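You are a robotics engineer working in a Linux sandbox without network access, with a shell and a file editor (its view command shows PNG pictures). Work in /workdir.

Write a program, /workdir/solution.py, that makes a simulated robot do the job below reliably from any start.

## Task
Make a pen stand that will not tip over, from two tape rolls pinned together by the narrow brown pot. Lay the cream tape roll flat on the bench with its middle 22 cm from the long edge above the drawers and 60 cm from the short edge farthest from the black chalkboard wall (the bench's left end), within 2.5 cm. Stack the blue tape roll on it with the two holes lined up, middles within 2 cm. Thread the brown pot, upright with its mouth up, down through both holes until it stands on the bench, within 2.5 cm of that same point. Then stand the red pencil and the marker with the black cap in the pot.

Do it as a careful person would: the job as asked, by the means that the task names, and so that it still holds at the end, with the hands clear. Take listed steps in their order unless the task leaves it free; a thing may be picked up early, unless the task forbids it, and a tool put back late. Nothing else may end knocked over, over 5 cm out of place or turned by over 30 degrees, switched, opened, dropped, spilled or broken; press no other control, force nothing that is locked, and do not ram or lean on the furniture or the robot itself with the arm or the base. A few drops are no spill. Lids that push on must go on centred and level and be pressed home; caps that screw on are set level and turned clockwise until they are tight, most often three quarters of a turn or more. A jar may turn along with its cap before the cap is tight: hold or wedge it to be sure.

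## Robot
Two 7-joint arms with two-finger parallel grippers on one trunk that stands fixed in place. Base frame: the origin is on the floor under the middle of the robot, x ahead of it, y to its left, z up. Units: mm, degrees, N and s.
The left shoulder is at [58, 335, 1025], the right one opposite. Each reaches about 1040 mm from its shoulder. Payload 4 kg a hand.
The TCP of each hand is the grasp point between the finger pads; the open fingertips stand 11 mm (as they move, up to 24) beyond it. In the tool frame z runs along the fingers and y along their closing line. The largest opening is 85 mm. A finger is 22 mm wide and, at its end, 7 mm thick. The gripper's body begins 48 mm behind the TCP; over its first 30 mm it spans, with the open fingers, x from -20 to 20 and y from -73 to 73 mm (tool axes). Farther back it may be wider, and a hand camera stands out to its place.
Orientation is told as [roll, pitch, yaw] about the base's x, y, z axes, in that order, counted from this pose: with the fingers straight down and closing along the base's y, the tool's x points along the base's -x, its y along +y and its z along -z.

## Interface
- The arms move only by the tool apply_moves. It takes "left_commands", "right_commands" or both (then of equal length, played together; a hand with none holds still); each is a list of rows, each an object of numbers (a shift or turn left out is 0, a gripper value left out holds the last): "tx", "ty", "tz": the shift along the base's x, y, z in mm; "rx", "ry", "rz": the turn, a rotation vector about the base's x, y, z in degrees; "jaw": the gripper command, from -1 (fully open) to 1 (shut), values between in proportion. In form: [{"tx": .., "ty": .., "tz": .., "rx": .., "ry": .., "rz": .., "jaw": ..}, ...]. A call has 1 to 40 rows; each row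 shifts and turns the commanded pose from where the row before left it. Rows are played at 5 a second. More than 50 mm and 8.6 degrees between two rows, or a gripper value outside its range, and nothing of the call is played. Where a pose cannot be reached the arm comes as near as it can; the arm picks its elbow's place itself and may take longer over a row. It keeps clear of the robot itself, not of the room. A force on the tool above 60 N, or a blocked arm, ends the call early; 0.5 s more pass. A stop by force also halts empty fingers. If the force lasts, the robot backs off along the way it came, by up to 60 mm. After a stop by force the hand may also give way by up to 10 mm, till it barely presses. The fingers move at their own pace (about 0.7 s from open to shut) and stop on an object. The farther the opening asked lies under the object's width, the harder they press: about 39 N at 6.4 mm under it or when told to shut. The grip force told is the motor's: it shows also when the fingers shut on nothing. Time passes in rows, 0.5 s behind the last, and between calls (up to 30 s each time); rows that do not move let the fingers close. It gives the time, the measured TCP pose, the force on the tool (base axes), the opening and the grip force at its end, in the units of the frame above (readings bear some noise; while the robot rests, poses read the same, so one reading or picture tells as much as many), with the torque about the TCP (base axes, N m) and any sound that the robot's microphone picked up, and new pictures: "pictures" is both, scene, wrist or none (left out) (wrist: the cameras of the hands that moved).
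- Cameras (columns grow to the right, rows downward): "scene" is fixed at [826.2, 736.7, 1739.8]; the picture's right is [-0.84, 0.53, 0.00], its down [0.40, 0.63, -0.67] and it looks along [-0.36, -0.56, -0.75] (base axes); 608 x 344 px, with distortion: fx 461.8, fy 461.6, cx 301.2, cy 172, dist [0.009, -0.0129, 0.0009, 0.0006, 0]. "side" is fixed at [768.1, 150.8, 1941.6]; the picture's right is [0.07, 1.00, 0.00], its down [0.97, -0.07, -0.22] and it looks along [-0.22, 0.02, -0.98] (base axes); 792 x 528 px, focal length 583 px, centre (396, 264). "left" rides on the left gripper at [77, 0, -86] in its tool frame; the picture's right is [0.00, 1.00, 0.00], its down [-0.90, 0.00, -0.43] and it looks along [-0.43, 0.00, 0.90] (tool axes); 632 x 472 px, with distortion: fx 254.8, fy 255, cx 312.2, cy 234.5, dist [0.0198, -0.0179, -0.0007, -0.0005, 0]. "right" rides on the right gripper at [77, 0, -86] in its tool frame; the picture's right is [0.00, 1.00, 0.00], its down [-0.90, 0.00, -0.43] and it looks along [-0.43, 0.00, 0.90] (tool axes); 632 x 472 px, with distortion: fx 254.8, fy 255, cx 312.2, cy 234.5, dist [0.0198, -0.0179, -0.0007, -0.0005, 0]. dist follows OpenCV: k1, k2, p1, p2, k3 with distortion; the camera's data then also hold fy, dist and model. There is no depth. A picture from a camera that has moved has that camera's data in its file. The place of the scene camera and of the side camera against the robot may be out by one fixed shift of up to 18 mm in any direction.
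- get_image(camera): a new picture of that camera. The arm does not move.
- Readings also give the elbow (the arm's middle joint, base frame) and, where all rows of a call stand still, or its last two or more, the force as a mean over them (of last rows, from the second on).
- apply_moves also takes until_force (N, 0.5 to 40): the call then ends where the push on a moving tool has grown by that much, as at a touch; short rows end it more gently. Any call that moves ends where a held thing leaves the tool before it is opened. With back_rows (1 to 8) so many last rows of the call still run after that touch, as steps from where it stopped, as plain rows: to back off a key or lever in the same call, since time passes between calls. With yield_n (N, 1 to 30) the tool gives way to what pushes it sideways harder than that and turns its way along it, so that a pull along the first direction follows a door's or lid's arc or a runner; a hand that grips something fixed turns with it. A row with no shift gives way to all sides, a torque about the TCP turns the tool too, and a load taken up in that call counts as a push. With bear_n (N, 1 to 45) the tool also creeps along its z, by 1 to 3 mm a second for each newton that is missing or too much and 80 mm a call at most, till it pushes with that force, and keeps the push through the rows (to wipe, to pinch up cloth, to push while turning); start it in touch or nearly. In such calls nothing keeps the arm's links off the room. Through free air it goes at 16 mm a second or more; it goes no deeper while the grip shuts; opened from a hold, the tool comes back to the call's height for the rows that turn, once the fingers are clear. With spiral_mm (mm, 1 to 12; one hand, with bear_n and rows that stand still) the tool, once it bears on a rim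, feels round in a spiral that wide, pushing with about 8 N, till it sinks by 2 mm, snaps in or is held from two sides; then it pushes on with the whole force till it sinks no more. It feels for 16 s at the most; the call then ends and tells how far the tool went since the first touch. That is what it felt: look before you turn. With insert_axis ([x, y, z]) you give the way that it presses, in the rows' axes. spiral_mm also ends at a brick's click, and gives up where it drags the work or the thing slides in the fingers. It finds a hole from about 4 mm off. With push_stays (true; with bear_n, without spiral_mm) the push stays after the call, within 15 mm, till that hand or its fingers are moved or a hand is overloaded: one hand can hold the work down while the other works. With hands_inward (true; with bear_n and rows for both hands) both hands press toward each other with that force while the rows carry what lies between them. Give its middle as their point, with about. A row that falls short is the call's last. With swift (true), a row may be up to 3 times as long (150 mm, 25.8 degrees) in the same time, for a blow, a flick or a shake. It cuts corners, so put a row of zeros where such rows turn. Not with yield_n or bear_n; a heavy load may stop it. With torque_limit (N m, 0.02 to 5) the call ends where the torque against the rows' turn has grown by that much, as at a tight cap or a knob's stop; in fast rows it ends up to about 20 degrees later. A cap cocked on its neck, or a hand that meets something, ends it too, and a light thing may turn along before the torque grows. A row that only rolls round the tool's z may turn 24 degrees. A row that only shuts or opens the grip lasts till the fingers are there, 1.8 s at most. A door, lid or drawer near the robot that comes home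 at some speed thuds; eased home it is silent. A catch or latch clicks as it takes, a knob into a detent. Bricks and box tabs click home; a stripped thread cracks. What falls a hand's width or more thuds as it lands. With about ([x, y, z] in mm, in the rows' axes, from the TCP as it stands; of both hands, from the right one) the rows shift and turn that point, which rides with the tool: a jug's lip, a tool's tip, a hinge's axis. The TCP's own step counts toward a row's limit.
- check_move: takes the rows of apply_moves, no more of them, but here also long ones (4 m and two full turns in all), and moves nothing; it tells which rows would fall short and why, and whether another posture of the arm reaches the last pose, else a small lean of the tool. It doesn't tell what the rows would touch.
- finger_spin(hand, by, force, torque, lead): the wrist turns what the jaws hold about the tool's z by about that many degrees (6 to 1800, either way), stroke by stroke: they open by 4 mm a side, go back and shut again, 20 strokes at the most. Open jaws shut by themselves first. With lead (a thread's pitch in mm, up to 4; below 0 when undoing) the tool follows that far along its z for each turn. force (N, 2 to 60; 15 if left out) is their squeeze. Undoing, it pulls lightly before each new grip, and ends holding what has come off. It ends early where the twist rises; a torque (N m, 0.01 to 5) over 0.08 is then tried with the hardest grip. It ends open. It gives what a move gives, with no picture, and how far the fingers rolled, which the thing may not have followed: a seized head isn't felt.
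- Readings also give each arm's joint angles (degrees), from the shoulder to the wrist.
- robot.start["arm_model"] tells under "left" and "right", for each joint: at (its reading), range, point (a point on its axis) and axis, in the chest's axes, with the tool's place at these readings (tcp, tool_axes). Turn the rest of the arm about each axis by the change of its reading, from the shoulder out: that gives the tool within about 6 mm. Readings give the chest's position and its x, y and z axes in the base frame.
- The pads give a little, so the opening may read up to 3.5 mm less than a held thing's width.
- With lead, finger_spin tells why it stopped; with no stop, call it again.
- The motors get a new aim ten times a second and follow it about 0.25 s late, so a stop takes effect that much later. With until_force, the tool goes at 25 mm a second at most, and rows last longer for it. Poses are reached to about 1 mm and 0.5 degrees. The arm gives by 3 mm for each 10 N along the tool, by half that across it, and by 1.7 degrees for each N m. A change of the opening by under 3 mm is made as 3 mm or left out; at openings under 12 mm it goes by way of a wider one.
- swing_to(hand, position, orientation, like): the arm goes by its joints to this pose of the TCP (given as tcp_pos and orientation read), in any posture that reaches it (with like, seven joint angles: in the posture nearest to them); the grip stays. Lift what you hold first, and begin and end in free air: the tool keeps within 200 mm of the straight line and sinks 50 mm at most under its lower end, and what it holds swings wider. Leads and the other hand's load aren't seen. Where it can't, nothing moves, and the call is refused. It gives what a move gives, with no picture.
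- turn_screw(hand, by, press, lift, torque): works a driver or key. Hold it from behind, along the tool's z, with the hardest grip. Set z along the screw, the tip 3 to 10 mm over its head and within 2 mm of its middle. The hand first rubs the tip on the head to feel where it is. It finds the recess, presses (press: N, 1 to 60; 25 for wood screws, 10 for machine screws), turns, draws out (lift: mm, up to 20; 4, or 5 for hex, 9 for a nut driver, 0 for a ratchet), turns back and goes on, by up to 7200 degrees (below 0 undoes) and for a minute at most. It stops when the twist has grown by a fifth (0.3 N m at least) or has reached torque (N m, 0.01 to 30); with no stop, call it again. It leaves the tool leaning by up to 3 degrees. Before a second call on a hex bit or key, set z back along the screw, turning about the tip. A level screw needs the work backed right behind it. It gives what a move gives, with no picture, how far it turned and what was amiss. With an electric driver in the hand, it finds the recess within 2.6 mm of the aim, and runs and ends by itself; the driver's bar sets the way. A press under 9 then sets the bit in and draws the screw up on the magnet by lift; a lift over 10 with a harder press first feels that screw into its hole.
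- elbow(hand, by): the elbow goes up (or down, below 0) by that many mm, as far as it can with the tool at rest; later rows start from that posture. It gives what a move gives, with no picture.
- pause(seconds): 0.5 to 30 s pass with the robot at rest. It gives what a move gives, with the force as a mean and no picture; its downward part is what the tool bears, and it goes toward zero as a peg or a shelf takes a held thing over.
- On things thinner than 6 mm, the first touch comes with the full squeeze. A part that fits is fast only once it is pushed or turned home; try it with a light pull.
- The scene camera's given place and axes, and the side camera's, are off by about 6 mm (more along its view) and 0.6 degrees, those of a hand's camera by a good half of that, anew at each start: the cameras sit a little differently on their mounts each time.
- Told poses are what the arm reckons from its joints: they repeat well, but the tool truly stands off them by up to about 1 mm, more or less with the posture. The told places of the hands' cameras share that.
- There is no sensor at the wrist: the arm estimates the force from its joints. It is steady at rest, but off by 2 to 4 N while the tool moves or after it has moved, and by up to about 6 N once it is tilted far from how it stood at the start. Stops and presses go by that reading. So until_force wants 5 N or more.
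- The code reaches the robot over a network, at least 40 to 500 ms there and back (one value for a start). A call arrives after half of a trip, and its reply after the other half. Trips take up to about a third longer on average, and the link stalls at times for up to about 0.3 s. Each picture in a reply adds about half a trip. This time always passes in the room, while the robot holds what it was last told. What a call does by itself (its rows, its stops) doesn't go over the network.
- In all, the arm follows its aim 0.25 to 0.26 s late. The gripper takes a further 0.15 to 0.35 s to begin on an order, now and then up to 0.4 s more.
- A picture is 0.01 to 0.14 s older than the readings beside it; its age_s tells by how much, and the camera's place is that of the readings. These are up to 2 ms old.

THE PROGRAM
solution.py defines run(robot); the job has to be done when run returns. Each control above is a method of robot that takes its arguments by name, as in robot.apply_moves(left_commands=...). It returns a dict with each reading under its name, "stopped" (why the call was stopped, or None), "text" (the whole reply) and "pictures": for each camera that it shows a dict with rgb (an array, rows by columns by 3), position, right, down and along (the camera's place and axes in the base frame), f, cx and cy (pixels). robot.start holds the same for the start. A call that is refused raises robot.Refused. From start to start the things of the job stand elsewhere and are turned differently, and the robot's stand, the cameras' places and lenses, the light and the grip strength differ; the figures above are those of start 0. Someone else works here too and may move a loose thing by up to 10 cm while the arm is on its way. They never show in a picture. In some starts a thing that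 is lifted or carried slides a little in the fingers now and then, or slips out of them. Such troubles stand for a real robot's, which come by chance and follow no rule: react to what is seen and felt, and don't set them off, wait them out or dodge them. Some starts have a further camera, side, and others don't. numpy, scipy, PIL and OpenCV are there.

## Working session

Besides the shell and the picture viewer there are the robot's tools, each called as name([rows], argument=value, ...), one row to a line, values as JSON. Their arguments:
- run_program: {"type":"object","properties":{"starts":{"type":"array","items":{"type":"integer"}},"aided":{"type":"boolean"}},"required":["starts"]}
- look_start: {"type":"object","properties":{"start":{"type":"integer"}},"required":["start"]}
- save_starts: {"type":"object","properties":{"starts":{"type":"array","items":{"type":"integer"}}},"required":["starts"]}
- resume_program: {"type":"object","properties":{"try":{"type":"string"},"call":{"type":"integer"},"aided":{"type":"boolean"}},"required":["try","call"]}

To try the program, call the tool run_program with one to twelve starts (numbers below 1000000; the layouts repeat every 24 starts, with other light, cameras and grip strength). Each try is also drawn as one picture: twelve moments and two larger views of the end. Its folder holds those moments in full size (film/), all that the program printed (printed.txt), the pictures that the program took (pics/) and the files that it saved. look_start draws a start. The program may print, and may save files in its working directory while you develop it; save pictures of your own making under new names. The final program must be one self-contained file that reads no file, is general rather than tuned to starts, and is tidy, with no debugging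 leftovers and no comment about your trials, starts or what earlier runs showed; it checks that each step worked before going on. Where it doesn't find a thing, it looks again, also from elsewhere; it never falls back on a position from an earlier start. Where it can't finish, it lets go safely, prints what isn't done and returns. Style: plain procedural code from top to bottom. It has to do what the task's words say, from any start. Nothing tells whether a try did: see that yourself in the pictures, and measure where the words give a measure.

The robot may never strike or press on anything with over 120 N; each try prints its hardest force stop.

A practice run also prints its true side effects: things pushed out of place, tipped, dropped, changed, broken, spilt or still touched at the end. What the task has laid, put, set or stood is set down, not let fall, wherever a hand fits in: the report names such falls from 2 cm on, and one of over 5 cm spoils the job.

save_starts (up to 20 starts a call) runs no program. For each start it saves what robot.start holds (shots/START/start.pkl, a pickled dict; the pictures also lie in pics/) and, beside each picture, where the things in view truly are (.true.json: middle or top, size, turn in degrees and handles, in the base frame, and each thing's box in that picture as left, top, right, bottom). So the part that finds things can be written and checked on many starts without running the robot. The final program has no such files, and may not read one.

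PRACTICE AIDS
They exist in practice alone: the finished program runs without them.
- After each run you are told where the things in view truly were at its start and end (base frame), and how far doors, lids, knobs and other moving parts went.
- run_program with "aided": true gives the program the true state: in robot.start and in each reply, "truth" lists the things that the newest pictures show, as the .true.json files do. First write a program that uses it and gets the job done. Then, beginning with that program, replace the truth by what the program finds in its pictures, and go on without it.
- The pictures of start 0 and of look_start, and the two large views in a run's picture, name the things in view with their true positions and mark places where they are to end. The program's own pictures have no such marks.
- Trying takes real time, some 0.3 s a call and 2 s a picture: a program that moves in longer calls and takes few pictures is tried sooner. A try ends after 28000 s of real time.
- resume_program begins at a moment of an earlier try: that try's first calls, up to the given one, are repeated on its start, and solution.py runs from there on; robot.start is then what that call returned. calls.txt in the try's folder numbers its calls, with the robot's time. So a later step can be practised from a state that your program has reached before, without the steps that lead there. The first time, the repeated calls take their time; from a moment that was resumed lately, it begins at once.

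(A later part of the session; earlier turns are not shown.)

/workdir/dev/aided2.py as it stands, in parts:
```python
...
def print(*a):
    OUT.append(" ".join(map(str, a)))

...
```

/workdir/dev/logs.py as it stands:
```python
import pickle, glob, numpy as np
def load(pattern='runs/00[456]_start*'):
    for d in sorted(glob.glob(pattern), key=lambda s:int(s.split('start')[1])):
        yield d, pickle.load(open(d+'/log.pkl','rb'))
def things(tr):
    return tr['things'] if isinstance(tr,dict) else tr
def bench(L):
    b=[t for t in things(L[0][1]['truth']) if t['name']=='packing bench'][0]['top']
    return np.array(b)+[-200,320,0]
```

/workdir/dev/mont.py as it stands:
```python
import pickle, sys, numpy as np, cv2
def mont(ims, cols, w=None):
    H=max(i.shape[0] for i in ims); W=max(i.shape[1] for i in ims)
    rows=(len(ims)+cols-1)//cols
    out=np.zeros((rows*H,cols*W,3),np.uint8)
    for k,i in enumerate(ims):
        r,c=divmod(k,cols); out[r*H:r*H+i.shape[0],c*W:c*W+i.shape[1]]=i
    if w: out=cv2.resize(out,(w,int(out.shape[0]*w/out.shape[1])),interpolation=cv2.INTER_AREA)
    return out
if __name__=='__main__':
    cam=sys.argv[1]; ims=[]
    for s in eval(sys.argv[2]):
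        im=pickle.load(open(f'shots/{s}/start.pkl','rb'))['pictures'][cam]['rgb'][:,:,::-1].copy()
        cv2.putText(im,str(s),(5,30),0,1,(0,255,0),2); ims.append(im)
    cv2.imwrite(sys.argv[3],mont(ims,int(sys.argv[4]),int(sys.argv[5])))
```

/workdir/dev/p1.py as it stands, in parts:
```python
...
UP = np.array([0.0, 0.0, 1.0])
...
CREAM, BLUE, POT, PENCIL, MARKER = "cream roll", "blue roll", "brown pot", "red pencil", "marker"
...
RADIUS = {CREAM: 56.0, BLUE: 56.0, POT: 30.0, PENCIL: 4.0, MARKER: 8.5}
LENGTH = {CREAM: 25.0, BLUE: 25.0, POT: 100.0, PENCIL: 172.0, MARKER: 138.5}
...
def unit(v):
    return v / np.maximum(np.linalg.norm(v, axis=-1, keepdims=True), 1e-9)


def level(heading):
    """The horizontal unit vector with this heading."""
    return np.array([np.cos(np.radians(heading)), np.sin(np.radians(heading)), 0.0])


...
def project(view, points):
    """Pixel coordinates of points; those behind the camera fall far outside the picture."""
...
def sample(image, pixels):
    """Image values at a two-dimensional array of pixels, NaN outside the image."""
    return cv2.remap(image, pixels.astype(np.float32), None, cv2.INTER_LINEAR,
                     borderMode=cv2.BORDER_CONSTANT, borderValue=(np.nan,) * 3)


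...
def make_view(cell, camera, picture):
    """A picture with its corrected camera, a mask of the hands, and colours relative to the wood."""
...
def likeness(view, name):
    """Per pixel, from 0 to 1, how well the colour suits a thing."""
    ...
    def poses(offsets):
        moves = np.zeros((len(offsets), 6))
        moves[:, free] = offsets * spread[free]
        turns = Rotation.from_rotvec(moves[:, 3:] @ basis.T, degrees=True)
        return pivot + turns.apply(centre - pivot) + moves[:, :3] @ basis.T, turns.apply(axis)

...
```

```bash
cd /workdir; cat > dev/show.py <<'E'
import sys; sys.path.insert(0,'dev')
import numpy as np, cv2
def draw(M, v, name, pose, im, col=(0,255,0), k=1, off=(0,0)):
    c,a=pose; e1=M.unit(np.cross(a,[.3,.5,.8])); e2=np.cross(a,e1)
    t=np.linspace(0,2*np.pi,28,endpoint=False)
    for h in (-1,1):
        P=c+h*a*M.LENGTH[name]/2+M.RADIUS[name]*(np.cos(t)[:,None]*e1+np.sin(t)[:,None]*e2)
        for u in M.project(v,P):
            cv2.circle(im,(int((u[0]+.5-off[0])*k),int((u[1]+.5-off[1])*k)),1,col,-1)
def crop(M,v,name,poses,size=200,k=2,gamma=0.7,both=True):
    u=M.project(v,poses[0][0]); x0=int(np.clip(u[0]-size/2,0,v['rgb'].shape[1]-size)); y0=int(np.clip(u[1]-size/2,0,v['rgb'].shape[0]-size))
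    im=(255*(v['rgb'][y0:y0+size,x0:x0+size,::-1]/255)**gamma).astype(np.uint8)
    im=cv2.resize(im,None,fx=k,fy=k,interpolation=cv2.INTER_CUBIC)
    for p,col in zip(poses,[(0,255,0),(255,0,255),(255,255,0)]): draw(M,v,name,p,im,col,k,(x0,y0))
    if not both: return im
    m=M.likeness(v,name)[y0:y0+size,x0:x0+size]
    mm=np.dstack([np.nan_to_num(m*255,nan=90),np.nan_to_num(m*255),np.nan_to_num(m*255)]).astype(np.uint8)
    return np.hstack([im,cv2.resize(mm,None,fx=k,fy=k,interpolation=cv2.INTER_NEAREST)])
E
cat > dev/t4.py <<'E'
import sys; sys.path.insert(0,'dev')
import p1 as M
from p1 import *
from logs import *
from show import *
from mont import mont
cal=pickle.load(open('dev/cal.pkl','rb'))
ims=[]
for d,L in list(load())[3:7]:
    goal=bench(L)
    for tag,name,i in (('pot hover',POT,0),('pot carried',POT,1),('pen above',MARKER,-1)):
        r=[r for t,r in L if t==tag and r.get('pictures')][i]
        c=list(r['pictures'])[0]
        cell=SimpleNamespace(mount={c:cal[d,c]+[0,1.2,0]},now=r['readings'],front=goal[0]-220,top=850)
        v=make_view(cell,c,r['pictures'][c]); tr=things(r['truth'])
        if name==POT: pose=(np.array([t['centre'] for t in tr if t['name']=='brush pot' and 'centre' in t][0]),UP)
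        else:
            ce=np.array([t['centre'] for t in tr if t['name']=='marker'][0]); a=unit([np.array(x['centre']) for x in tr if x['name']=='marker cap'][0]-ce); pose=(ce+4.75*a,a)
        ims.append(crop(M,v,name,[pose],160 if name==POT else 200,2 if name==POT else 1.6))
cv2.imwrite('dev/m1.png',mont(ims,3,1920))
E
python3 dev/t4.py
```

```text
(no output)
```

View /workdir/dev/m1.png

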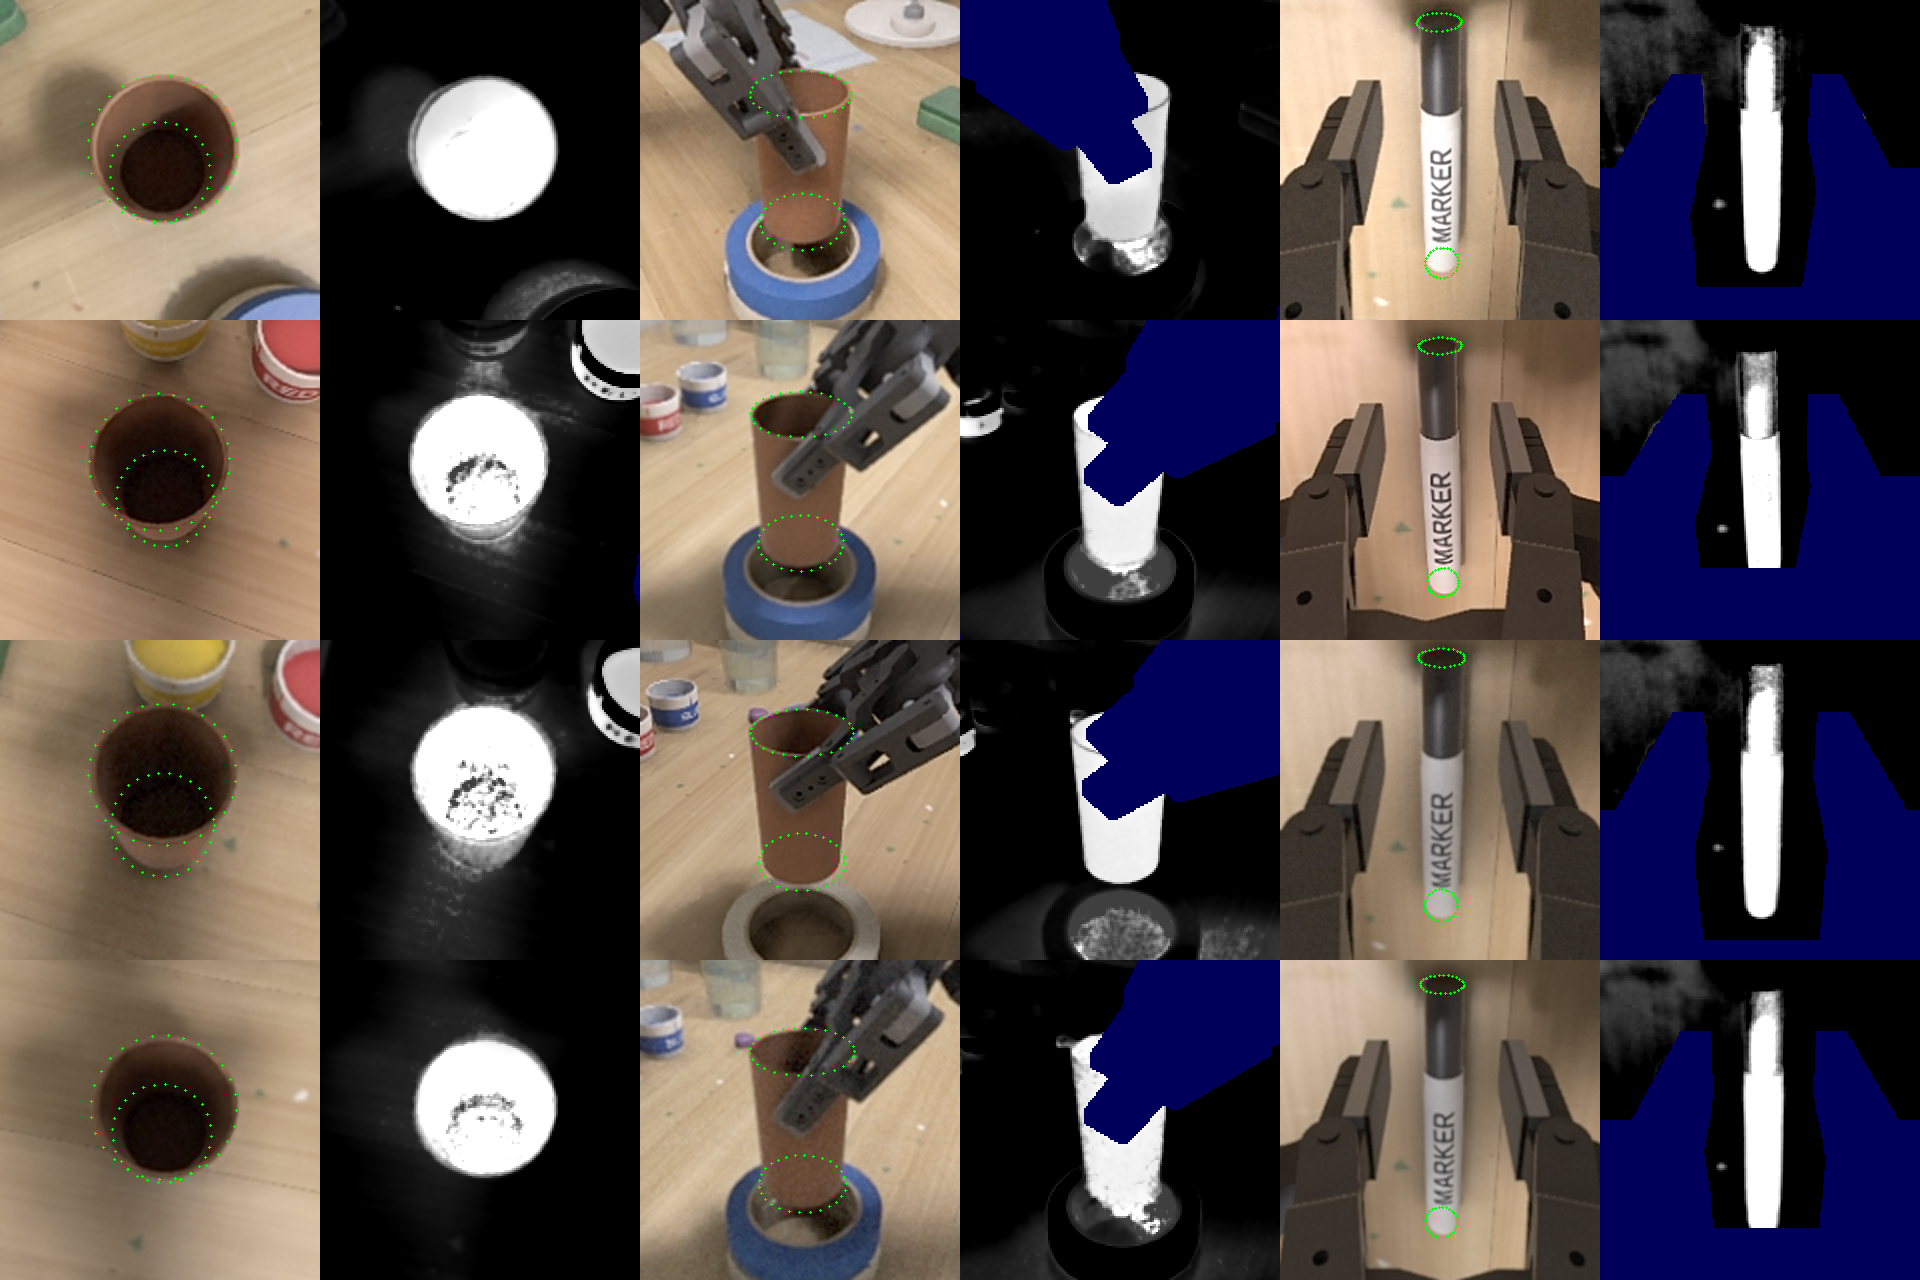

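```bash
cd /workdir; cat > dev/t5.py <<'E'
import sys; sys.path.insert(0,'dev')
import p1 as M
from p1 import *
from logs import *
np.set_printoptions(precision=2,suppress=True,linewidth=200)
cal=pickle.load(open('dev/cal.pkl','rb'))
W={h:[] for h in (-42,-30,-10)}; ENDS=[]; PE=[]
for d,L in load():
    goal=bench(L)
    for tag,r in L:
        if not r.get('pictures') or tag not in ('pot carried','pen hover'): continue
        c=list(r['pictures'])[0]
        cell=SimpleNamespace(mount={c:cal[d,c]+[0,1.2,0]},now=r['readings'],front=goal[0]-220,top=850)
        tr=things(r['truth'])
        v=make_view(cell,c,r['pictures'][c])
        if tag=='pot carried':
            if r['readings'][c+'_gripper_width']<80: continue
            ce=[np.array(t['centre']) for t in tr if t['name']=='brush pot' and 'centre' in t][0]
            if ce[2]<940: continue
            e=np.cross(UP,unit((ce-v['eye'])*[1,1,0])); s=np.arange(-45,45,.1)
            for h in W:
                m=sample(likeness(v,POT),project(v,(ce+h*UP+s[:,None]*e)[None]))[0]
                if np.isfinite(m).all(): W[h].append((m>0.4).sum()*.1/2)
        elif c=='right':
            ce=np.array([t['centre'] for t in tr if t['name']=='marker'][0]); a=unit([np.array(x['centre']) for x in tr if x['name']=='marker cap'][0]-ce)
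            s=np.arange(-90,90,.1); m=sample(likeness(v,MARKER),project(v,(ce+s[:,None]*a)[None]))[0]
            ENDS.append([s[m>.5].min(),s[m>.5].max()])
        else:
            t=[t for t in tr if t['name']=='pencil'][0]; ce=np.array(t['centre']); a=level(t['yaw'])
            s=np.arange(-100,100,.5); n=np.cross(UP,a)
            m=np.nanmax(sample(likeness(v,PENCIL),project(v,ce+s[None,:,None]*a+np.arange(-3,4)[:,None,None]*n)),0)
            PE.append(m)
for h in W: print(h,np.median(W[h]),len(W[h]))
print(np.median(ENDS,0)); m=np.nanmedian(PE,0); print([(x,round(float(y),1)) for x,y in zip(np.arange(-100,100,.5)[::4],m[::4]) if abs(x)>54])
E
python3 dev/t5.py 2>&1 | grep -v Warn | sed 's/np.float64//g'
```

```text
  return _methods._mean(a, axis=axis, dtype=dtype,
  ret = ret.dtype.type(ret / rcount)
-42 25.3 15
-30 26.400000000000002 14
-10 nan 0
[-66.5  73.5]
[((-100.0), 0.0), ((-98.0), 0.0), ((-96.0), 0.0), ((-94.0), 0.0), ((-92.0), 0.0), ((-90.0), 0.0), ((-88.0), 0.0), ((-86.0), 0.1), ((-84.0), 0.2), ((-82.0), 0.2), ((-80.0), 0.2), ((-78.0), 0.1), ((-76.0), 0.0), ((-74.0), 0.0), ((-72.0), 0.0), ((-70.0), 0.0), ((-68.0), 0.0), ((-66.0), 0.0), ((-64.0), 0.0), ((-62.0), 0.6), ((-60.0), 1.0), ((-58.0), 1.0), ((-56.0), 1.0), ((56.0), 1.0), ((58.0), 1.0), ((60.0), 1.0), ((62.0), 1.0), ((64.0), 1.0), ((66.0), 1.0), ((68.0), 1.0), ((70.0), 1.0), ((72.0), 0.9), ((74.0), 0.2), ((76.0), 0.0), ((78.0), 0.0), ((80.0), 0.0), ((82.0), 0.0), ((84.0), 0.0), ((86.0), 0.0), ((88.0), 0.0), ((90.0), 0.0), ((92.0), 0.0), ((94.0), 0.0), ((96.0), 0.0), ((98.0), 0.0)]
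```

```bash
cd /workdir; cat > dev/main.py <<'E'
"""Build a pen stand from two tape rolls and a pot, then stand a pencil and a marker in it.

The robot looks with both hand cameras, does the first step that is not yet done, and looks again.
Every thing of the job is a cylinder; its pose is a pair (centre, axis) in the base frame.
Lengths are in mm, angles in degrees, forces in N.
"""
from itertools import product
from types import SimpleNamespace

import cv2
import numpy as np
from scipy import ndimage
from scipy.spatial.transform import Rotation

# The job
FROM_FRONT_EDGE, FROM_LEFT_END = 220.0, 600.0
CREAM, BLUE, POT, PENCIL, MARKER = "cream roll", "blue roll", "brown pot", "red pencil", "marker"
STEPS = (CREAM, BLUE, POT, PENCIL, MARKER)
ROLLS, PENS = (CREAM, BLUE), (PENCIL, MARKER)
MAX_ROUNDS = 24

# The things; an axis points from the foot to the pot's mouth or the marker's cap
RADIUS = {CREAM: 56.0, BLUE: 56.0, POT: 30.0, PENCIL: 4.0, MARKER: 8.5}
FOOT_RADIUS = {**RADIUS, POT: 25.3}
LENGTH = {CREAM: 25.0, BLUE: 25.0, POT: 100.0, PENCIL: 172.0, MARKER: 138.0}
COLOURED_LENGTH = {**LENGTH, PENCIL: 136.0}
HOLE_RADIUS, TAPE_INNER_RADIUS = 38.0, 41.0
POT_FLOOR, POT_FLOOR_RADIUS = 4.0, 22.5
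GRIP_WIDTH = {CREAM: 19.0, BLUE: 19.0, POT: 57.0, PENCIL: 7.5, MARKER: 16.0}

# The robot
HANDS = ("left", "right")
SIDE = {"left": 1, "right": -1}
OTHER = {"left": "right", "right": "left"}
SHOULDER_AHEAD, SHOULDER_ASIDE = 58.0, 335.0
UPPER_ARM, FOREARM, WRIST_TO_TCP = 421.0, 314.0, 309.5
FULL_OPENING = 85.0
EASY_POSTURE = [0.0, -10.0, 0.0, 100.0, 0.0, 55.0, 0.0]

# Places to look from, as (ahead, outward, up) from the shoulder and the tool's tilt; the first is the rest pose
LOOKOUTS = ((430, 0, 165, 35), (490, -110, 150, 22), (560, -60, 190, 50), (400, 130, 200, 35))

# Outline match above which a thing counts as seen, and above which no other place is searched
SEEN, CLEARLY_SEEN = 0.24, 0.45

UP = np.array([0.0, 0.0, 1.0])
GRID = 4.0
GRID_X, GRID_Y = np.arange(240.0, 1240.0, GRID), np.arange(-800.0, 800.0, GRID)


class Setback(Exception):
    """A step did not work out: the robot lets go safely, looks again and tries anew."""


# ---------------------------------------------------------------- geometry

def unit(v):
    return v / np.maximum(np.linalg.norm(v, axis=-1, keepdims=True), 1e-9)


def level(heading):
    """The horizontal unit vector with this heading."""
    return np.array([np.cos(np.radians(heading)), np.sin(np.radians(heading)), 0.0])


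def bearing(v):
    return np.degrees(np.arctan2(v[..., 1], v[..., 0]))


def wrap(angle):
    return (angle + 180.0) % 360.0 - 180.0


def apart(a, b):
    """Horizontal distance."""
    return np.linalg.norm((a - b)[..., :2], axis=-1)


def angle_between(a, b):
    return np.degrees(np.arccos(np.clip(a @ b, -1.0, 1.0)))


def ramp(x, low, high):
    return np.clip((x - low) / (high - low), 0.0, 1.0)


def turn_onto(a, b):
    """The smallest rotation that takes direction a to direction b."""
    return Rotation.from_rotvec(unit(np.cross(a, b)) * np.radians(angle_between(a, b))).as_matrix()


def plane(xs, ys, height):
    return np.stack(np.meshgrid(xs, ys, [height], indexing="ij"), -1)[:, :, 0]


def frame(heading, tilt, bank=0.0):
    """Tool axes as columns: fingers down, camera toward the heading, then banked and tilted up that way."""
    euler = np.stack([heading, bank + 0 * tilt, -tilt], -1)
    return Rotation.from_euler("ZXY", euler, degrees=True).as_matrix() * [1, -1, -1]


def attitude(turn):
    """Heading, tilt and bank of tool axes."""
    heading, bank, pitch = Rotation.from_matrix(turn * [1, -1, -1]).as_euler("ZXY", degrees=True)
    return heading, -pitch, bank


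def tool_pose(cell, hand):
    turn = Rotation.from_euler("xyz", cell.now[hand + "_orientation"], degrees=True).as_matrix()
    return np.array(cell.now[hand + "_tcp_pos"], float), turn * [-1, 1, -1]


def jaw_width(cell, hand):
    return float(np.clip(cell.now[hand + "_gripper_width"], 0.0, FULL_OPENING))


def fingertip(opening):
    """How far the fingertips stand beyond the TCP."""
    return np.sqrt(57.0 ** 2 - (opening / 2 - 6.3) ** 2) - 33.0


def hand_parts(opening):
    """Corners of blocks that enclose fingers, palm, wrist, plug and camera, in the tool frame."""
    def section(xs, ys, z):
        return [(x, y, z) for x in xs for y in ys]

    half, tip = opening / 2, fingertip(opening)
    parts = []
    for s in (1, -1):
        parts.append(section((-11, 11), (s * half, s * (half + 7)), tip)
                     + section((-11, 11), (s * half, s * (half + 12)), tip - 38))
        parts.append(section((-14, 14), (s * (half - 3), s * (half + 24)), tip - 42)
                     + section((-20, 20), (s * 3, s * 73), -75))
    parts.append(section((-20, 20), (-35, 35), -48) + section((-38, 38), (-42, 42), -78))
    parts.append(section((-38, 38), (-42, 42), -78) + section((-47, 47), (-47, 47), -WRIST_TO_TCP))
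    parts.append(section((-68, -35), (-22, 22), -98) + section((-68, -35), (-22, 22), -140))
    parts.append(section((55, 100), (-24, 24), -78) + section((35, 100), (-45, 45), -200))
    return np.array(parts, float)


def hand_points(opening):
    """Points that fill the hand, in the tool frame."""
    clouds = []
    for block in hand_parts(opening).reshape(-1, 2, 2, 2, 3):
        for direction in range(3):
            a, b = np.split(block, 2, direction)
            shares = np.linspace(0, 1, int(np.linalg.norm(b - a, axis=-1).max() / 12) + 2)
            block = np.concatenate([a + share * (b - a) for share in shares], direction)
        clouds.append(block.reshape(-1, 3))
    return np.vstack(clouds)


def surface(name, pose, spacing=3.0):
    """Points that cover a thing."""
    centre, axis = pose
    half, hole = LENGTH[name] / 2, HOLE_RADIUS if name in ROLLS else 0.0
    corners = np.array([(hole, -half), (FOOT_RADIUS[name], -half), (RADIUS[name], half), (hole, half)])
    corners = corners[:3] if name == POT else corners
    profile = np.vstack([np.linspace(a, b, int(np.linalg.norm(b - a) / spacing) + 2)
                         for a, b in zip(corners, corners[1:])])
    ring = np.array([level(a) for a in np.linspace(0, 360, int(2 * np.pi * RADIUS[name] / spacing) + 4)])
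    ring = ring @ turn_onto(UP, axis).T
    return (centre + profile[:, 1, None, None] * axis + profile[:, 0, None, None] * ring).reshape(-1, 3)


def stands(pose):
    return abs(pose[1][2]) > 0.7


def off_footprint(name, pose, points):
    """Horizontal distance of points from the ground that a thing covers, negative inside it."""
    centre, axis = pose
    spine = centre + np.linspace(-0.5, 0.5, 40)[:, None] * LENGTH[name] * axis
    return apart(points[..., None, :], spine).min(-1) - RADIUS[name]


# ---------------------------------------------------------------- pictures

def project(view, points):
    """Pixel coordinates of points; those behind the camera fall far outside the picture."""
    local = (points - view["eye"]) @ view["axes"]
    depth = np.maximum(local[..., 2], 1.0)
    x, y = np.clip(local[..., 0] / depth, -9, 9), np.clip(local[..., 1] / depth, -9, 9)
    k1, k2, p1, p2 = view["dist"][:4]
    r2 = np.minimum(x * x + y * y, 2.6)
    gain = 1 + k1 * r2 + k2 * r2 * r2
    u = x * gain + 2 * p1 * x * y + p2 * (r2 + 2 * x * x)
    v = y * gain + 2 * p2 * x * y + p1 * (r2 + 2 * y * y)
    return np.stack([view["cx"] + view["f"] * u, view["cy"] + view["fy"] * v], -1) - 0.5


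def sample(image, pixels):
    """Image values at a two-dimensional array of pixels, NaN outside the image."""
    return cv2.remap(image, pixels.astype(np.float32), None, cv2.INTER_LINEAR,
                     borderMode=cv2.BORDER_CONSTANT, borderValue=(np.nan,) * 3)


def mean_seen(layers):
    """Mean over views that leaves out what a view does not see; NaN where none does."""
    count = np.isfinite(layers).sum(0)
    return np.where(count > 0, np.nansum(layers, 0) / np.maximum(count, 1), np.nan)


def mount_error(cell, camera, view):
    """The shift of a hand camera, along its own axes, that puts the fingers where they are seen."""
    position, turn = tool_pose(cell, camera)
    half, tip = jaw_width(cell, camera) / 2, fingertip(jaw_width(cell, camera)) - 2.0
    points, normals = [], []
    for s in (1, -1):
        corners = np.array([(11, s * (half + 7), tip - 14), (11, s * (half + 7), tip), (11, s * half, tip),
                            (-11, s * half, tip), (-11, s * half, tip - 28)])
        for a, b in zip(corners, corners[1:]):
            edge = position + np.linspace(a, b, 12)[2:-2] @ turn.T
            along = unit(np.diff(project(view, edge[[0, -1]]), axis=0)[0])
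            points += list(edge)
            normals += [1.5 * s * np.array([-along[1], along[0]])] * len(edge)
    warmth = cv2.GaussianBlur(1.5 * view["rgb"][..., 0] - view["rgb"][..., 2], (0, 0), 1.0)
    best = np.zeros(3)
    for step, count in ((1.0, 12), (0.2, 5)):
        shifts = best + step * np.array(list(product(range(-count, count + 1), repeat=3)))
        pixels = project(view, np.array(points) - (shifts @ view["axes"].T)[:, None])
        contrast = sample(warmth, pixels + normals) - sample(warmth, pixels - normals)
        best = shifts[np.argmax(np.nansum(np.sign(contrast) * np.sqrt(np.abs(contrast)), 1))]
    return best


def make_view(cell, camera, picture):
    """A picture with its corrected camera and its colours relative to the wood, NaN on the hands."""
    axes = np.column_stack([picture[key] for key in ("right", "down", "along")])
    view = {"axes": axes, "eye": np.array(picture["position"], float), "f": picture["f"],
            "fy": picture.get("fy", picture["f"]), "cx": picture["cx"], "cy": picture["cy"],
            "dist": picture.get("dist", np.zeros(5)), "rgb": picture["rgb"].astype(np.float32)}
    if camera not in cell.mount:
        cell.mount[camera] = mount_error(cell, camera, view)
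    view["eye"] += axes @ cell.mount[camera]

    hidden = np.zeros(view["rgb"].shape[:2], np.uint8)
    for hand in HANDS:
        position, turn = tool_pose(cell, hand)
        for corners in position + hand_parts(jaw_width(cell, hand))[:5 if hand == camera else None] @ turn.T:
            if ((corners - view["eye"]) @ axes[:, 2]).min() > 5:
                cv2.fillConvexPoly(hidden, cv2.convexHull(project(view, corners).astype(np.int32)), 1)

    logs = np.log(cv2.GaussianBlur(view["rgb"], (0, 0), 0.7) + 4)
    colour = np.dstack([logs[..., 0] - logs[..., 1], logs[..., 2] - logs[..., 1], logs.mean(2)])
    colour[cv2.dilate(hidden, np.ones((5, 5), np.uint8)) > 0] = np.nan
    around_goal = cell.goal + plane(np.arange(-190, 280, 8), np.arange(-450, 450, 8), 0)
    wood = sample(colour, project(view, around_goal)).reshape(-1, 3)
    wood = wood[wood[:, 0] - wood[:, 1] > 0.15]
    view["colour"] = colour - (np.median(wood, 0) if len(wood) > 50 else np.nanmedian(colour, (0, 1)))
    return view


def look(cell, *hands):
    return [make_view(cell, hand, cell.robot.get_image(camera=hand)["pictures"][hand]) for hand in hands]


def likeness(view, name):
    """Per pixel, from 0 to 1, how well the colour suits a thing."""
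    if name not in view:
        red, blue, light = np.moveaxis(view["colour"], 2, 0)
        cool = blue - red
        if name == CREAM:
            value = (0.65 * ramp(cool, 0.06, 0.26) + 0.35 * ramp(light, 0.0, 0.4)) * ramp(cool, 0.85, 0.65)
        elif name == BLUE:
            value = ramp(cool, 0.4, 0.95)
        elif name == POT:
            value = 0.75 * ramp(red, 0.06, 0.24) + 0.25 * ramp(light, -0.3, -1.3) * ramp(cool, 0.7, 0.4)
        elif name == PENCIL:
            value = ramp(red, 0.12, 0.6)
        else:
            value = ramp(cool, 0.12, 0.38) * ramp(cool, 0.9, 0.7)
        view[name] = np.ascontiguousarray(value, np.float32)
    return view[name]


def depth_image(cell, view, without=None):
    """Per pixel, the distance to the nearest of the things that are known."""
    depth = np.full(view["rgb"].shape[:2], 5000, np.float32)
    for name, pose in cell.pose.items():
        if name != without:
            points = surface(name, pose, 2.0)
            pixels = np.rint(project(view, points)).astype(int)
            inside = ((pixels >= 0) & (pixels < depth.shape[::-1])).all(1)
            distance = np.linalg.norm(points[inside] - view["eye"], axis=1).astype(np.float32)
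            np.minimum.at(depth, (pixels[inside, 1], pixels[inside, 0]), distance)
    return cv2.erode(depth, np.ones((4, 4), np.uint8))


# ---------------------------------------------------------------- the bench

def bench_height(cell, views):
    """The height of the plane on which two views agree best."""
    xs, ys = cell.goal[0] + np.arange(-150, 400, 3), cell.goal[1] + np.arange(-300, 400, 3)
    heights = cell.goal[2] + np.arange(-120.0, 120.0, 2.0)
    details = [np.clip(view["colour"] - cv2.blur(np.nan_to_num(view["colour"]), (15, 15)), -0.1, 0.1)
               for view in views]
    agreement = []
    for height in heights:
        a, b = (sample(detail, project(view, plane(xs, ys, height))) for view, detail in zip(views, details))
        agreement.append(np.nanmean(a * b))
    return heights[np.nanargmax(agreement)]


def bench_edge(cell, views, outward, offsets, spans):
    """The straight edge at which the bench's wood ends: its outward normal and its distance from the origin."""
    best = (0.0, None, None)
    for skew in np.arange(-8.0, 8.5, 1.0):
        normal = level(outward + skew)
        points = cell.goal + offsets[:, None, None] * normal + spans[:, None] * np.cross(UP, normal)
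        red, blue, light = np.moveaxis(mean_seen([sample(v["colour"], project(v, points)) for v in views]), 2, 0)
        wood = np.minimum(light, 0.1) - 2 * np.abs(blue - red)
        band = ndimage.uniform_filter1d(np.nan_to_num(wood), 3, axis=0) + 0 * wood
        drop = np.clip(band[:-4] - band[4:], -0.3, 0.3)
        strength = np.nansum(drop, 1) / np.maximum(np.isfinite(drop).sum(1), 0.4 * len(spans))
        if strength.max() > best[0]:
            best = (strength.max(), normal, cell.goal @ normal + offsets[np.argmax(strength) + 2])
    if best[0] < 0.06:
        raise Setback("an edge of the bench is not to be seen")
    return best[1:]


def measure_bench(cell, views):
    """Find the bench's top, its front edge and its left end, and from them the stand's place."""
    cell.goal[2] = bench_height(cell, views)
    front = bench_edge(cell, views, 180, np.arange(60.0, 380.0, 2.0), np.arange(-450.0, 450.0, 6.0))
    left = bench_edge(cell, views, 90, np.arange(400.0, 800.0, 2.0), np.arange(-160.0, 300.0, 4.0))
    cell.edges = (front, left)
    cell.goal[:2] = np.linalg.solve([front[0][:2], left[0][:2]],
                                    [front[1] - FROM_FRONT_EDGE, left[1] - FROM_LEFT_END])


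def on_bench(cell, points):
    return np.all([points @ normal < distance for normal, distance in cell.edges], 0)


def map_clutter(cell, views):
    """Heights above the bench up to which the views show something that is neither wood nor part of the job."""
    strange = []
    for view in views:
        value = ramp(np.abs(view["colour"][..., :2]).sum(2), 0.15, 0.3)
        value[cv2.erode(depth_image(cell, view), np.ones((5, 5), np.uint8)) < 4000] = np.nan
        strange.append(np.ascontiguousarray(value, np.float32))
    solid = on_bench(cell, plane(GRID_X, GRID_Y, 0))
    cell.clutter = np.zeros(solid.shape)
    for height in range(12, 121, 12):
        points = plane(GRID_X, GRID_Y, cell.goal[2] + height)
        solid &= mean_seen([sample(s, project(view, points)) for view, s in zip(views, strange)]) > 0.7
        cell.clutter[ndimage.binary_opening(solid, np.ones((3, 3)))] = height + 6


def height_map(cell, without=None):
    """Heights above the bench of the things that are known."""
    heights = np.zeros((len(GRID_X), len(GRID_Y)))
    for name, pose in cell.pose.items():
        if name != without:
            points = surface(name, pose)
            np.maximum.at(heights, grid_index(points), points[:, 2] - cell.goal[2])
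    return heights


def grid_index(points):
    return tuple(np.clip(np.rint((points[..., k] - ticks[0]) / GRID).astype(int), 0, len(ticks) - 1)
                 for k, ticks in enumerate((GRID_X, GRID_Y)))


def widened(heights, margin):
    size = 2 * round(margin / GRID) + 1
    return cv2.dilate(heights, cv2.getStructuringElement(cv2.MORPH_ELLIPSE, (size, size)))


def headroom(cell, heights, points):
    """How far the lowest of the points stays above a height map."""
    return (points[..., 2] - cell.goal[2] - heights[grid_index(points)]).min(-1)


def free_spot(cell, hand, room, without=None):
    """A bare place on the bench, within easy reach of a hand and away from the stand's place."""
    ground = plane(GRID_X, GRID_Y, cell.goal[2])
    bare = (height_map(cell, without) + cell.clutter == 0) & on_bench(cell, ground) & (apart(ground, cell.goal) > 75)
    space = GRID * ndimage.distance_transform_edt(bare)
    handy = cell.goal + [-90, 230 * SIDE[hand], 0]
    return ground.reshape(-1, 3)[np.argmax(np.minimum(space, room) - 0.15 * apart(ground, handy))]


# ---------------------------------------------------------------- finding things

def outline_contrast(view, depth, name, centres, axes, margin):
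    """For many poses: the summed contrast across the outline, the length of it that is seen, and its whole length."""
    half = COLOURED_LENGTH[name] / 2
    sight = view["eye"] - centres
    along = (sight * axes).sum(1, keepdims=True)
    facing, across = np.where(along < 0, -1.0, 1.0), sight - along * axes
    tangent = np.arccos(np.minimum(1.0, RADIUS[name] / np.linalg.norm(across, axis=1, keepdims=True)))
    e1 = unit(across)[:, None]
    e2 = np.cross(axes[:, None], e1)
    arc = np.linspace(0, 1, 5 if name in PENS else 24)
    line = np.linspace(-1, 1, 36 if name in PENS else 12)[1:-1]
    sweep = np.where(np.abs(along) > half, 2 * np.pi, 0.0) - 2 * tangent
    angle = np.hstack([tangent * (2 * arc - 1), tangent + 0 * line, tangent + sweep * arc, 0 * line - tangent])
    height = facing * np.concatenate([0 * arc - 1, line, 0 * arc + 1, -line])
    radius = np.interp(height, [-1, 1], [FOOT_RADIUS[name], RADIUS[name]])

    def loop(angles, r, h):
        spoke = np.cos(angles)[..., None] * e1 + np.sin(angles)[..., None] * e2
        return centres[:, None] + h[..., None] * axes[:, None] + np.asarray(r)[..., None] * spoke

    loops = [(loop(angle, np.maximum(radius - margin, 0.3 * radius), height * (half - margin)),
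              loop(angle, radius + margin, height * (half + margin)))]
    if name in ROLLS:
        circle = np.linspace(0, 2 * np.pi, 36, endpoint=False)
        loops.append([loop(circle, TAPE_INNER_RADIUS + s * margin, facing * half) for s in (1, -1)])
    sums = np.zeros((3, len(centres)))
    for inside, outside in loops:
        pixels = project(view, inside), project(view, outside)
        step = sample(likeness(view, name), pixels[0]) - sample(likeness(view, name), pixels[1])
        middle = (pixels[0] + pixels[1]) / 2
        step[sample(depth, middle) < np.linalg.norm(inside - view["eye"], axis=2) - 6] = np.nan
        length = np.minimum(np.linalg.norm(np.roll(middle, 1, 1) - np.roll(middle, -1, 1), axis=2) / 2, 40)
        sums += [np.nansum(step * length, 1), (np.isfinite(step) * length).sum(1), length.sum(1)]
    return sums


def fit(cell, views, name, pose, spread, basis=np.eye(3), pivot=None):
    """The pose near a guess whose outline suits the views best, by the cross-entropy method.

    spread holds the likely shifts along the columns of basis and turns about them; zeros lock them.
    Returns the match, near 1 for a clear outline and near 0 for none, and the pose.
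    """
    centre, axis = pose
    pivot = centre if pivot is None else pivot
    spread = np.array(spread, float)
    free = spread > 0
    depths = [depth_image(cell, view, name) for view in views]

    def poses(offsets):
        moves = np.zeros((len(offsets), 6))
        moves[:, free] = offsets * spread[free]
        turns = Rotation.from_rotvec(np.radians(moves[:, 3:] @ basis.T))
        return pivot + turns.apply(centre - pivot) + moves[:, :3] @ basis.T, turns.apply(axis)

    def match(offsets, margin):
        contrast, seen, whole = np.moveaxis(
            [outline_contrast(v, depth, name, *poses(offsets), margin) for v, depth in zip(views, depths)], 1, 0)
        return contrast.sum(0) / (seen.sum(0) + 0.12 * whole.min(0) + 1)

    mean, covariance = np.zeros(free.sum()), np.eye(free.sum())
    for margin in (6, 6, 5, 4, 3, 2.5, 2.5, 2.5, 2.5):
        offsets = cell.random.multivariate_normal(mean, covariance, 60 * free.sum())
        best = offsets[np.argsort(match(offsets, margin) - 0.004 * (offsets ** 2).sum(1))[-5 * free.sum():]]
        mean, covariance = best.mean(0), 1.3 * np.cov(best.T) + 0.08 * covariance
    centres, axes = poses(mean[None])
    return match(mean[None], 2.5)[0], (centres[0], axes[0])


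def fit_resting(cell, views, name, pose):
    """Fit a thing that may have slid and turned, but has kept its height and its lean."""
    return fit(cell, views, name, pose, (8, 8, 0, 0, 0, 0 if pose[1][2] == 1 else 4))


def fit_in_pot(cell, views, name, pose):
    """Fit a pen of which little more than the part above the pot's rim shows."""
    return fit(cell, views, name, pose, (8, 8, 4, 6, 6, 0), pivot=pose[0] + 30 * pose[1])


def resting_guesses(cell, views, name, support):
    """The few places where the views, laid flat, look most like a thing resting at this height."""
    ticks = np.arange(-24, 25) * GRID
    patch = plane(ticks, ticks, 0)
    shapes = []
    if name not in PENS:
        radius = apart(patch, 0)
        disc = (radius < RADIUS[name]) & (radius >= (TAPE_INNER_RADIUS if name in ROLLS else 0))
        shapes.append((LENGTH[name], LENGTH[name] / 2, {None: disc}))
    if name not in ROLLS:
        radius = (RADIUS[name] + FOOT_RADIUS[name]) / 2
        bars = {h: (np.abs(patch @ level(h)) < COLOURED_LENGTH[name] / 2) & (np.abs(patch @ level(h + 90)) < radius)
                for h in range(0, 180, 15 if name == POT else 4)}
        shapes.append((radius, radius, bars))
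    guesses = []
    for face_height, centre_height, masks in shapes:
        points = plane(GRID_X, GRID_Y, support + face_height)
        flat = np.nan_to_num(mean_seen([sample(likeness(v, name), project(v, points)) for v in views]))
        responses = []
        for mask in masks.values():
            rim = ndimage.binary_dilation(mask, iterations=3) & ~mask
            responses.append(cv2.filter2D(flat.astype(np.float32), -1, mask / mask.sum() - rim / rim.sum()))
        strength = np.max(responses, 0) * on_bench(cell, points)
        for _ in range(3):
            peak = np.unravel_index(np.argmax(strength), strength.shape)
            heading = list(masks)[np.argmax([response[peak] for response in responses])]
            centre = points[peak] + (centre_height - face_height) * UP
            guesses.append((centre, UP if heading is None else level(heading)))
            strength[apart(points, centre) < 45] = 0
    return guesses


def right_way_round(cell, views, name, pose):
    """Make an axis point up, or for a lying thing to the marker's dark cap or the pot's wider end."""
    centre, axis = pose
    if stands(pose):
        return centre, axis * np.sign(axis[2])
    if name == POT:
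        return max((fit_resting(cell, views, name, (centre, s * axis)) for s in (1, -1)), key=lambda f: f[0])[1]
    if name == MARKER:
        ends = centre + np.outer((1, -1), np.arange(36, 62, 2))[..., None] * axis
        light = mean_seen(np.hstack([sample(v["colour"], project(v, ends))[..., 2] for v in views]).T)
        return centre, -axis if light[0] > light[1] else axis
    return pose


def locate(cell, views, name):
    """Find a thing: first where it was last seen or belongs, then all over the bench, also on top of others."""
    fits = [(0.0, None)]
    if name in cell.pose and not (name in PENS and stands(cell.pose[name])):
        fits.append(fit_resting(cell, views, name, cell.pose[name]))
    elif name in cell.pose:
        centre, axis = cell.pose[name]
        foot = centre - axis * LENGTH[name] / 2
        for lean in [axis] + [unit(UP + 0.25 * level(h)) for h in range(0, 360, 60)]:
            fits.append(fit_in_pot(cell, views, name, (foot + lean * LENGTH[name] / 2, lean)))
    score, pose = max(fits, key=lambda f: f[0])
    for support in cell.goal[2] + np.array([0, 25, 50]):
        if score < CLEARLY_SEEN:
            for guess in resting_guesses(cell, views, name, support):
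                found = fit_resting(cell, views, name, guess)
                if found[0] > score + 0.05:
                    score, pose = found
    if pose is not None:
        askew = fit(cell, views, name, pose, (8, 8, 9, 9, 9, 4))
        if askew[0] > score + 0.12:
            score, pose = askew
    if score < SEEN:
        cell.pose.pop(name, None)
    else:
        cell.pose[name] = right_way_round(cell, views, name, pose)
    return score
E
cat > dev/t6.py <<'E'
import sys; sys.path.insert(0,'dev')
import main as M
from main import *
from logs import *
import time
np.set_printoptions(precision=1,suppress=True,linewidth=200)
def newcell(now):
    return SimpleNamespace(now=now,mount={},goal=np.array([660.,0,850]),pose={},random=np.random.default_rng(0),edges=())
def truths(tr):
    tr=things(tr); out={}
    rings=sorted([t for t in tr if t['name']=='masking tape' and 'centre' in t],key=lambda t:t['centre'][1])
    if len(rings)==2: out[BLUE]=np.array(rings[0]['centre']); out[CREAM]=np.array(rings[1]['centre'])
    for t in tr:
        if 'centre' not in t: continue
        if t['name']=='brush pot': out[POT]=np.array(t['centre'])
        if t['name']=='pencil': out[PENCIL]=np.array(t['centre'])+5.3*level(t['yaw'])
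        if t['name']=='marker': out[MARKER]=np.array(t['centre'])+[0,4,0]
    return out
if __name__=='__main__':
  for d,L in load():
    rs=[r for t,r in L if t=='survey' and set(r.get('pictures',{}))&set(HANDS)]
    cell=newcell(rs[0]['readings'])
    t=time.time()
    views=[make_view(cell,c,r['pictures'][c]) for c,r in zip(HANDS,rs)]
    try: measure_bench(cell,views)
    except Setback as e: print(e)
    print(d[5:],'goal err',cell.goal-bench(L),[round(float(bearing(n))) for n,_ in cell.edges],'%.1f'%(time.time()-t),end=' | ')
    cell.goal[2]=850
    T=truths(L[0][1]['truth']); t=time.time()
    for name in STEPS:
        s=locate(cell,views,name)
        print('%.2f'%s,cell.pose[name][0]-T[name] if name in cell.pose and name in T else None,end=' ')
    print('%.1f'%(time.time()-t), round(cell.pose[MARKER][1][1],2))
E
python3 dev/t6.py
```

```text
004_start0 goal err [-122.   -19.5   26. ] [180, 88] 0.9 | 0.48 [-0.2 -1.1  0.5] 0.83 [-1.9  0.   0.5] 0.67 [-4.1 -0.3  0. ] 0.74 [-3.8  3.9 18.9] 0.63 [-1.3 -1.9  0.5] 3.1 1.0
005_start1 goal err [-6. -0.  8.] [179, 90] 0.8 | 0.61 [-0.4  3.5  0.5] 0.90 [0.1 2.6 0.5] 0.70 [-0.1  2.2  0. ] 0.87 [0.8 2.4 5.2] 0.68 [-0.   4.9  0.5] 3.0 1.0
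005_start2 goal err [ -2. -14.  22.] [180, 91] 0.9 | 0.60 [1.1 0.1 0.5] 0.80 [-0.3 -0.2  0.5] 0.62 [ 0.3 -0.8  0. ] 0.81 [0.2 1.4 0. ] 0.58 [-0.3 -2.5  0.5] 3.5 1.0
005_start3 goal err [  2. -20.  26.] [180, 90] 1.0 | 0.51 [2.1 0.1 0.5] 0.75 [ 1.2 -1.6  0.5] 0.69 [ 0.4 -1.8  0. ] 0.19 None 0.68 [-1.9  1.1  0.5] 4.7 1.0
005_start4 goal err [ -2. -24.  28.] [180, 90] 0.7 | 0.59 [-4.2 -0.5  6.3] 0.87 [-2.5  1.3  4.3] 0.56 [-3.7  0.9  0. ] 0.88 [-0.8  0.9  7.8] 0.62 [-1.6 -3.4  0.5] 3.8 1.0
005_start5 goal err [-108.   -1.    2.] [180, 89] 1.0 | 0.61 [ 3.4 -0.2  0.5] 0.85 [ 4.3 -1.6  0.5] 0.71 [ 4.3 -0.4  0. ] 0.86 [1.1 0.3 0. ] 0.66 [ 2.3 -0.5  0.5] 3.7 1.0
005_start6 goal err [-110.    2.   -2.] [180, 90] 1.0 | 0.56 [ 2.1 -1.   0.5] 0.80 [ 2.9 -2.4  0.5] 0.60 [ 4.4 -1.3  0. ] 0.77 [ 0.3 -1.5  0. ] 0.57 [ 1.7 -2.6  0.5] 3.3 1.0
006_start7 goal err [ -4. -12.  20.] [180, 90] 0.9 | 0.56 [-2.9 -0.6  0.5] 0.81 [-1.5  1.1  0.5] 0.65 [-2.4  1.1  0. ] 0.76 [-4.2 -1.4  0. ] 0.62 [-0.6 -0.5  0.5] 3.2 1.0
006_start8 goal err [ -2. -16.  24.] [180, 90] 0.9 | 0.60 [1.2 1.  0.5] 0.89 [1.1 0.7 0.5] 0.65 [1.7 0.7 0. ] 0.83 [ 0.6  2.3 -6.2] 0.63 [0.2 1.  0.5] 3.3 1.0
006_start9 goal err [  7.5 -14.   18. ] [178, 90] 0.9 | 0.68 [-0.1 -3.2 -7.6] 0.87 [-1.7 -4.   0.5] 0.72 [ 0.3 -3.4 -6.4] 0.81 [ 1.5 25.3  0. ] 0.70 [-2.1 -4.4  0.5] 3.3 1.0
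006_start10 goal err [ -2. -12.  24.] [180, 89] 1.0 | 0.58 [1.2 1.3 0.5] 0.86 [0.6 0.9 0.5] 0.65 [-0.1  0.8  0. ] 0.88 [0.2 1.4 0. ] 0.77 [-2.3  1.3 18. ] 3.4 -0.95
006_start11 goal err [-117.2   -0.9    4. ] [179, 89] 0.8 | 0.51 [1.2 0.6 0.5] 0.59 [-0.4  0.2  0.5] 0.58 [-1.3 -1.6  0. ] 0.84 [1.7 2.1 0. ] 0.51 [-0.3 -0.1  0.5] 3.3 1.0
006_start12 goal err [-4.  6. -2.] [180, 90] 0.8 | 0.59 [-0.2  1.3  0.5] 0.88 [ 1.4 -0.  -5. ] 0.65 [ 2.2  0.7 -6.5] 0.82 [-4.2  0.8  0. ] 0.68 [-1.2  3.2  0.5] 3.4 1.0
006_start13 goal err [ -2. -16.  24.] [180, 90] 1.1 | 0.61 [ 1.4 -2.   0.5] 0.88 [ 0.  -2.1  0.5] 0.64 [ 0.2 -2.7  0. ] 0.81 [1.3 1.3 0. ] 0.62 [-0.4 -2.2  0.5] 3.3 1.0
006_start14 goal err [-108.9   -2.     4. ] [179, 90] 1.2 | 0.56 [ 0.7 -0.6  0.5] 0.68 [ 1.1 -1.8  0.5] 0.61 [-0.7 -0.1  0. ] 0.80 [-0.8 -1.1  0. ] 0.60 [-0.2 -4.3  0.5] 3.5 1.0
006_start15 goal err [-2.  6.  2.] [180, 90] 0.8 | 0.56 [0.  2.4 0.5] 0.77 [-0.2  2.4  0.5] 0.64 [-0.8  1.8  0. ] 0.83 [-0.1  2.2  0. ] 0.62 [-1.9  1.   0.5] 3.4 1.0
006_start16 goal err [-110.   -1.    4.] [180, 89] 0.9 | 0.56 [-0.3  2.8  0.5] 0.82 [0.1 2.  0.5] 0.69 [-0.2  3.   0. ] 0.76 [-1.6  6.1  0. ] 0.56 [-0.  -1.9  0.5] 3.3 1.0
```

```bash
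cd /workdir; wc -l dev/main.py; cat > dev/t7.py <<'E'
import sys; sys.path.insert(0,'dev')
import main as M
from main import *
from logs import *
from t6 import newcell
from mont import mont
ims=[]
for d,L in load():
    if int(d.split('start')[1]) not in (3,5,11,13): continue
    rs=[r for t,r in L if t=='survey' and set(r.get('pictures',{}))&set(HANDS)]
    cell=newcell(rs[0]['readings'])
    views=[make_view(cell,c,r['pictures'][c]) for c,r in zip(HANDS,rs)]
    P=plane(np.arange(1100,250,-2.),np.arange(750,-500,-2.),850)
    for v in views:
        im=np.nan_to_num(sample(v['rgb'],project(v,P)))[:,:,::-1].astype(np.uint8).copy()
        im[np.isnan(sample(v['colour'],project(v,P))[...,0])]=(60,0,60)
        ims.append(im)
cv2.imwrite('dev/m1.png',mont(ims,2,1250))
E
python3 dev/t7.py
```

```text
537 dev/main.py
```

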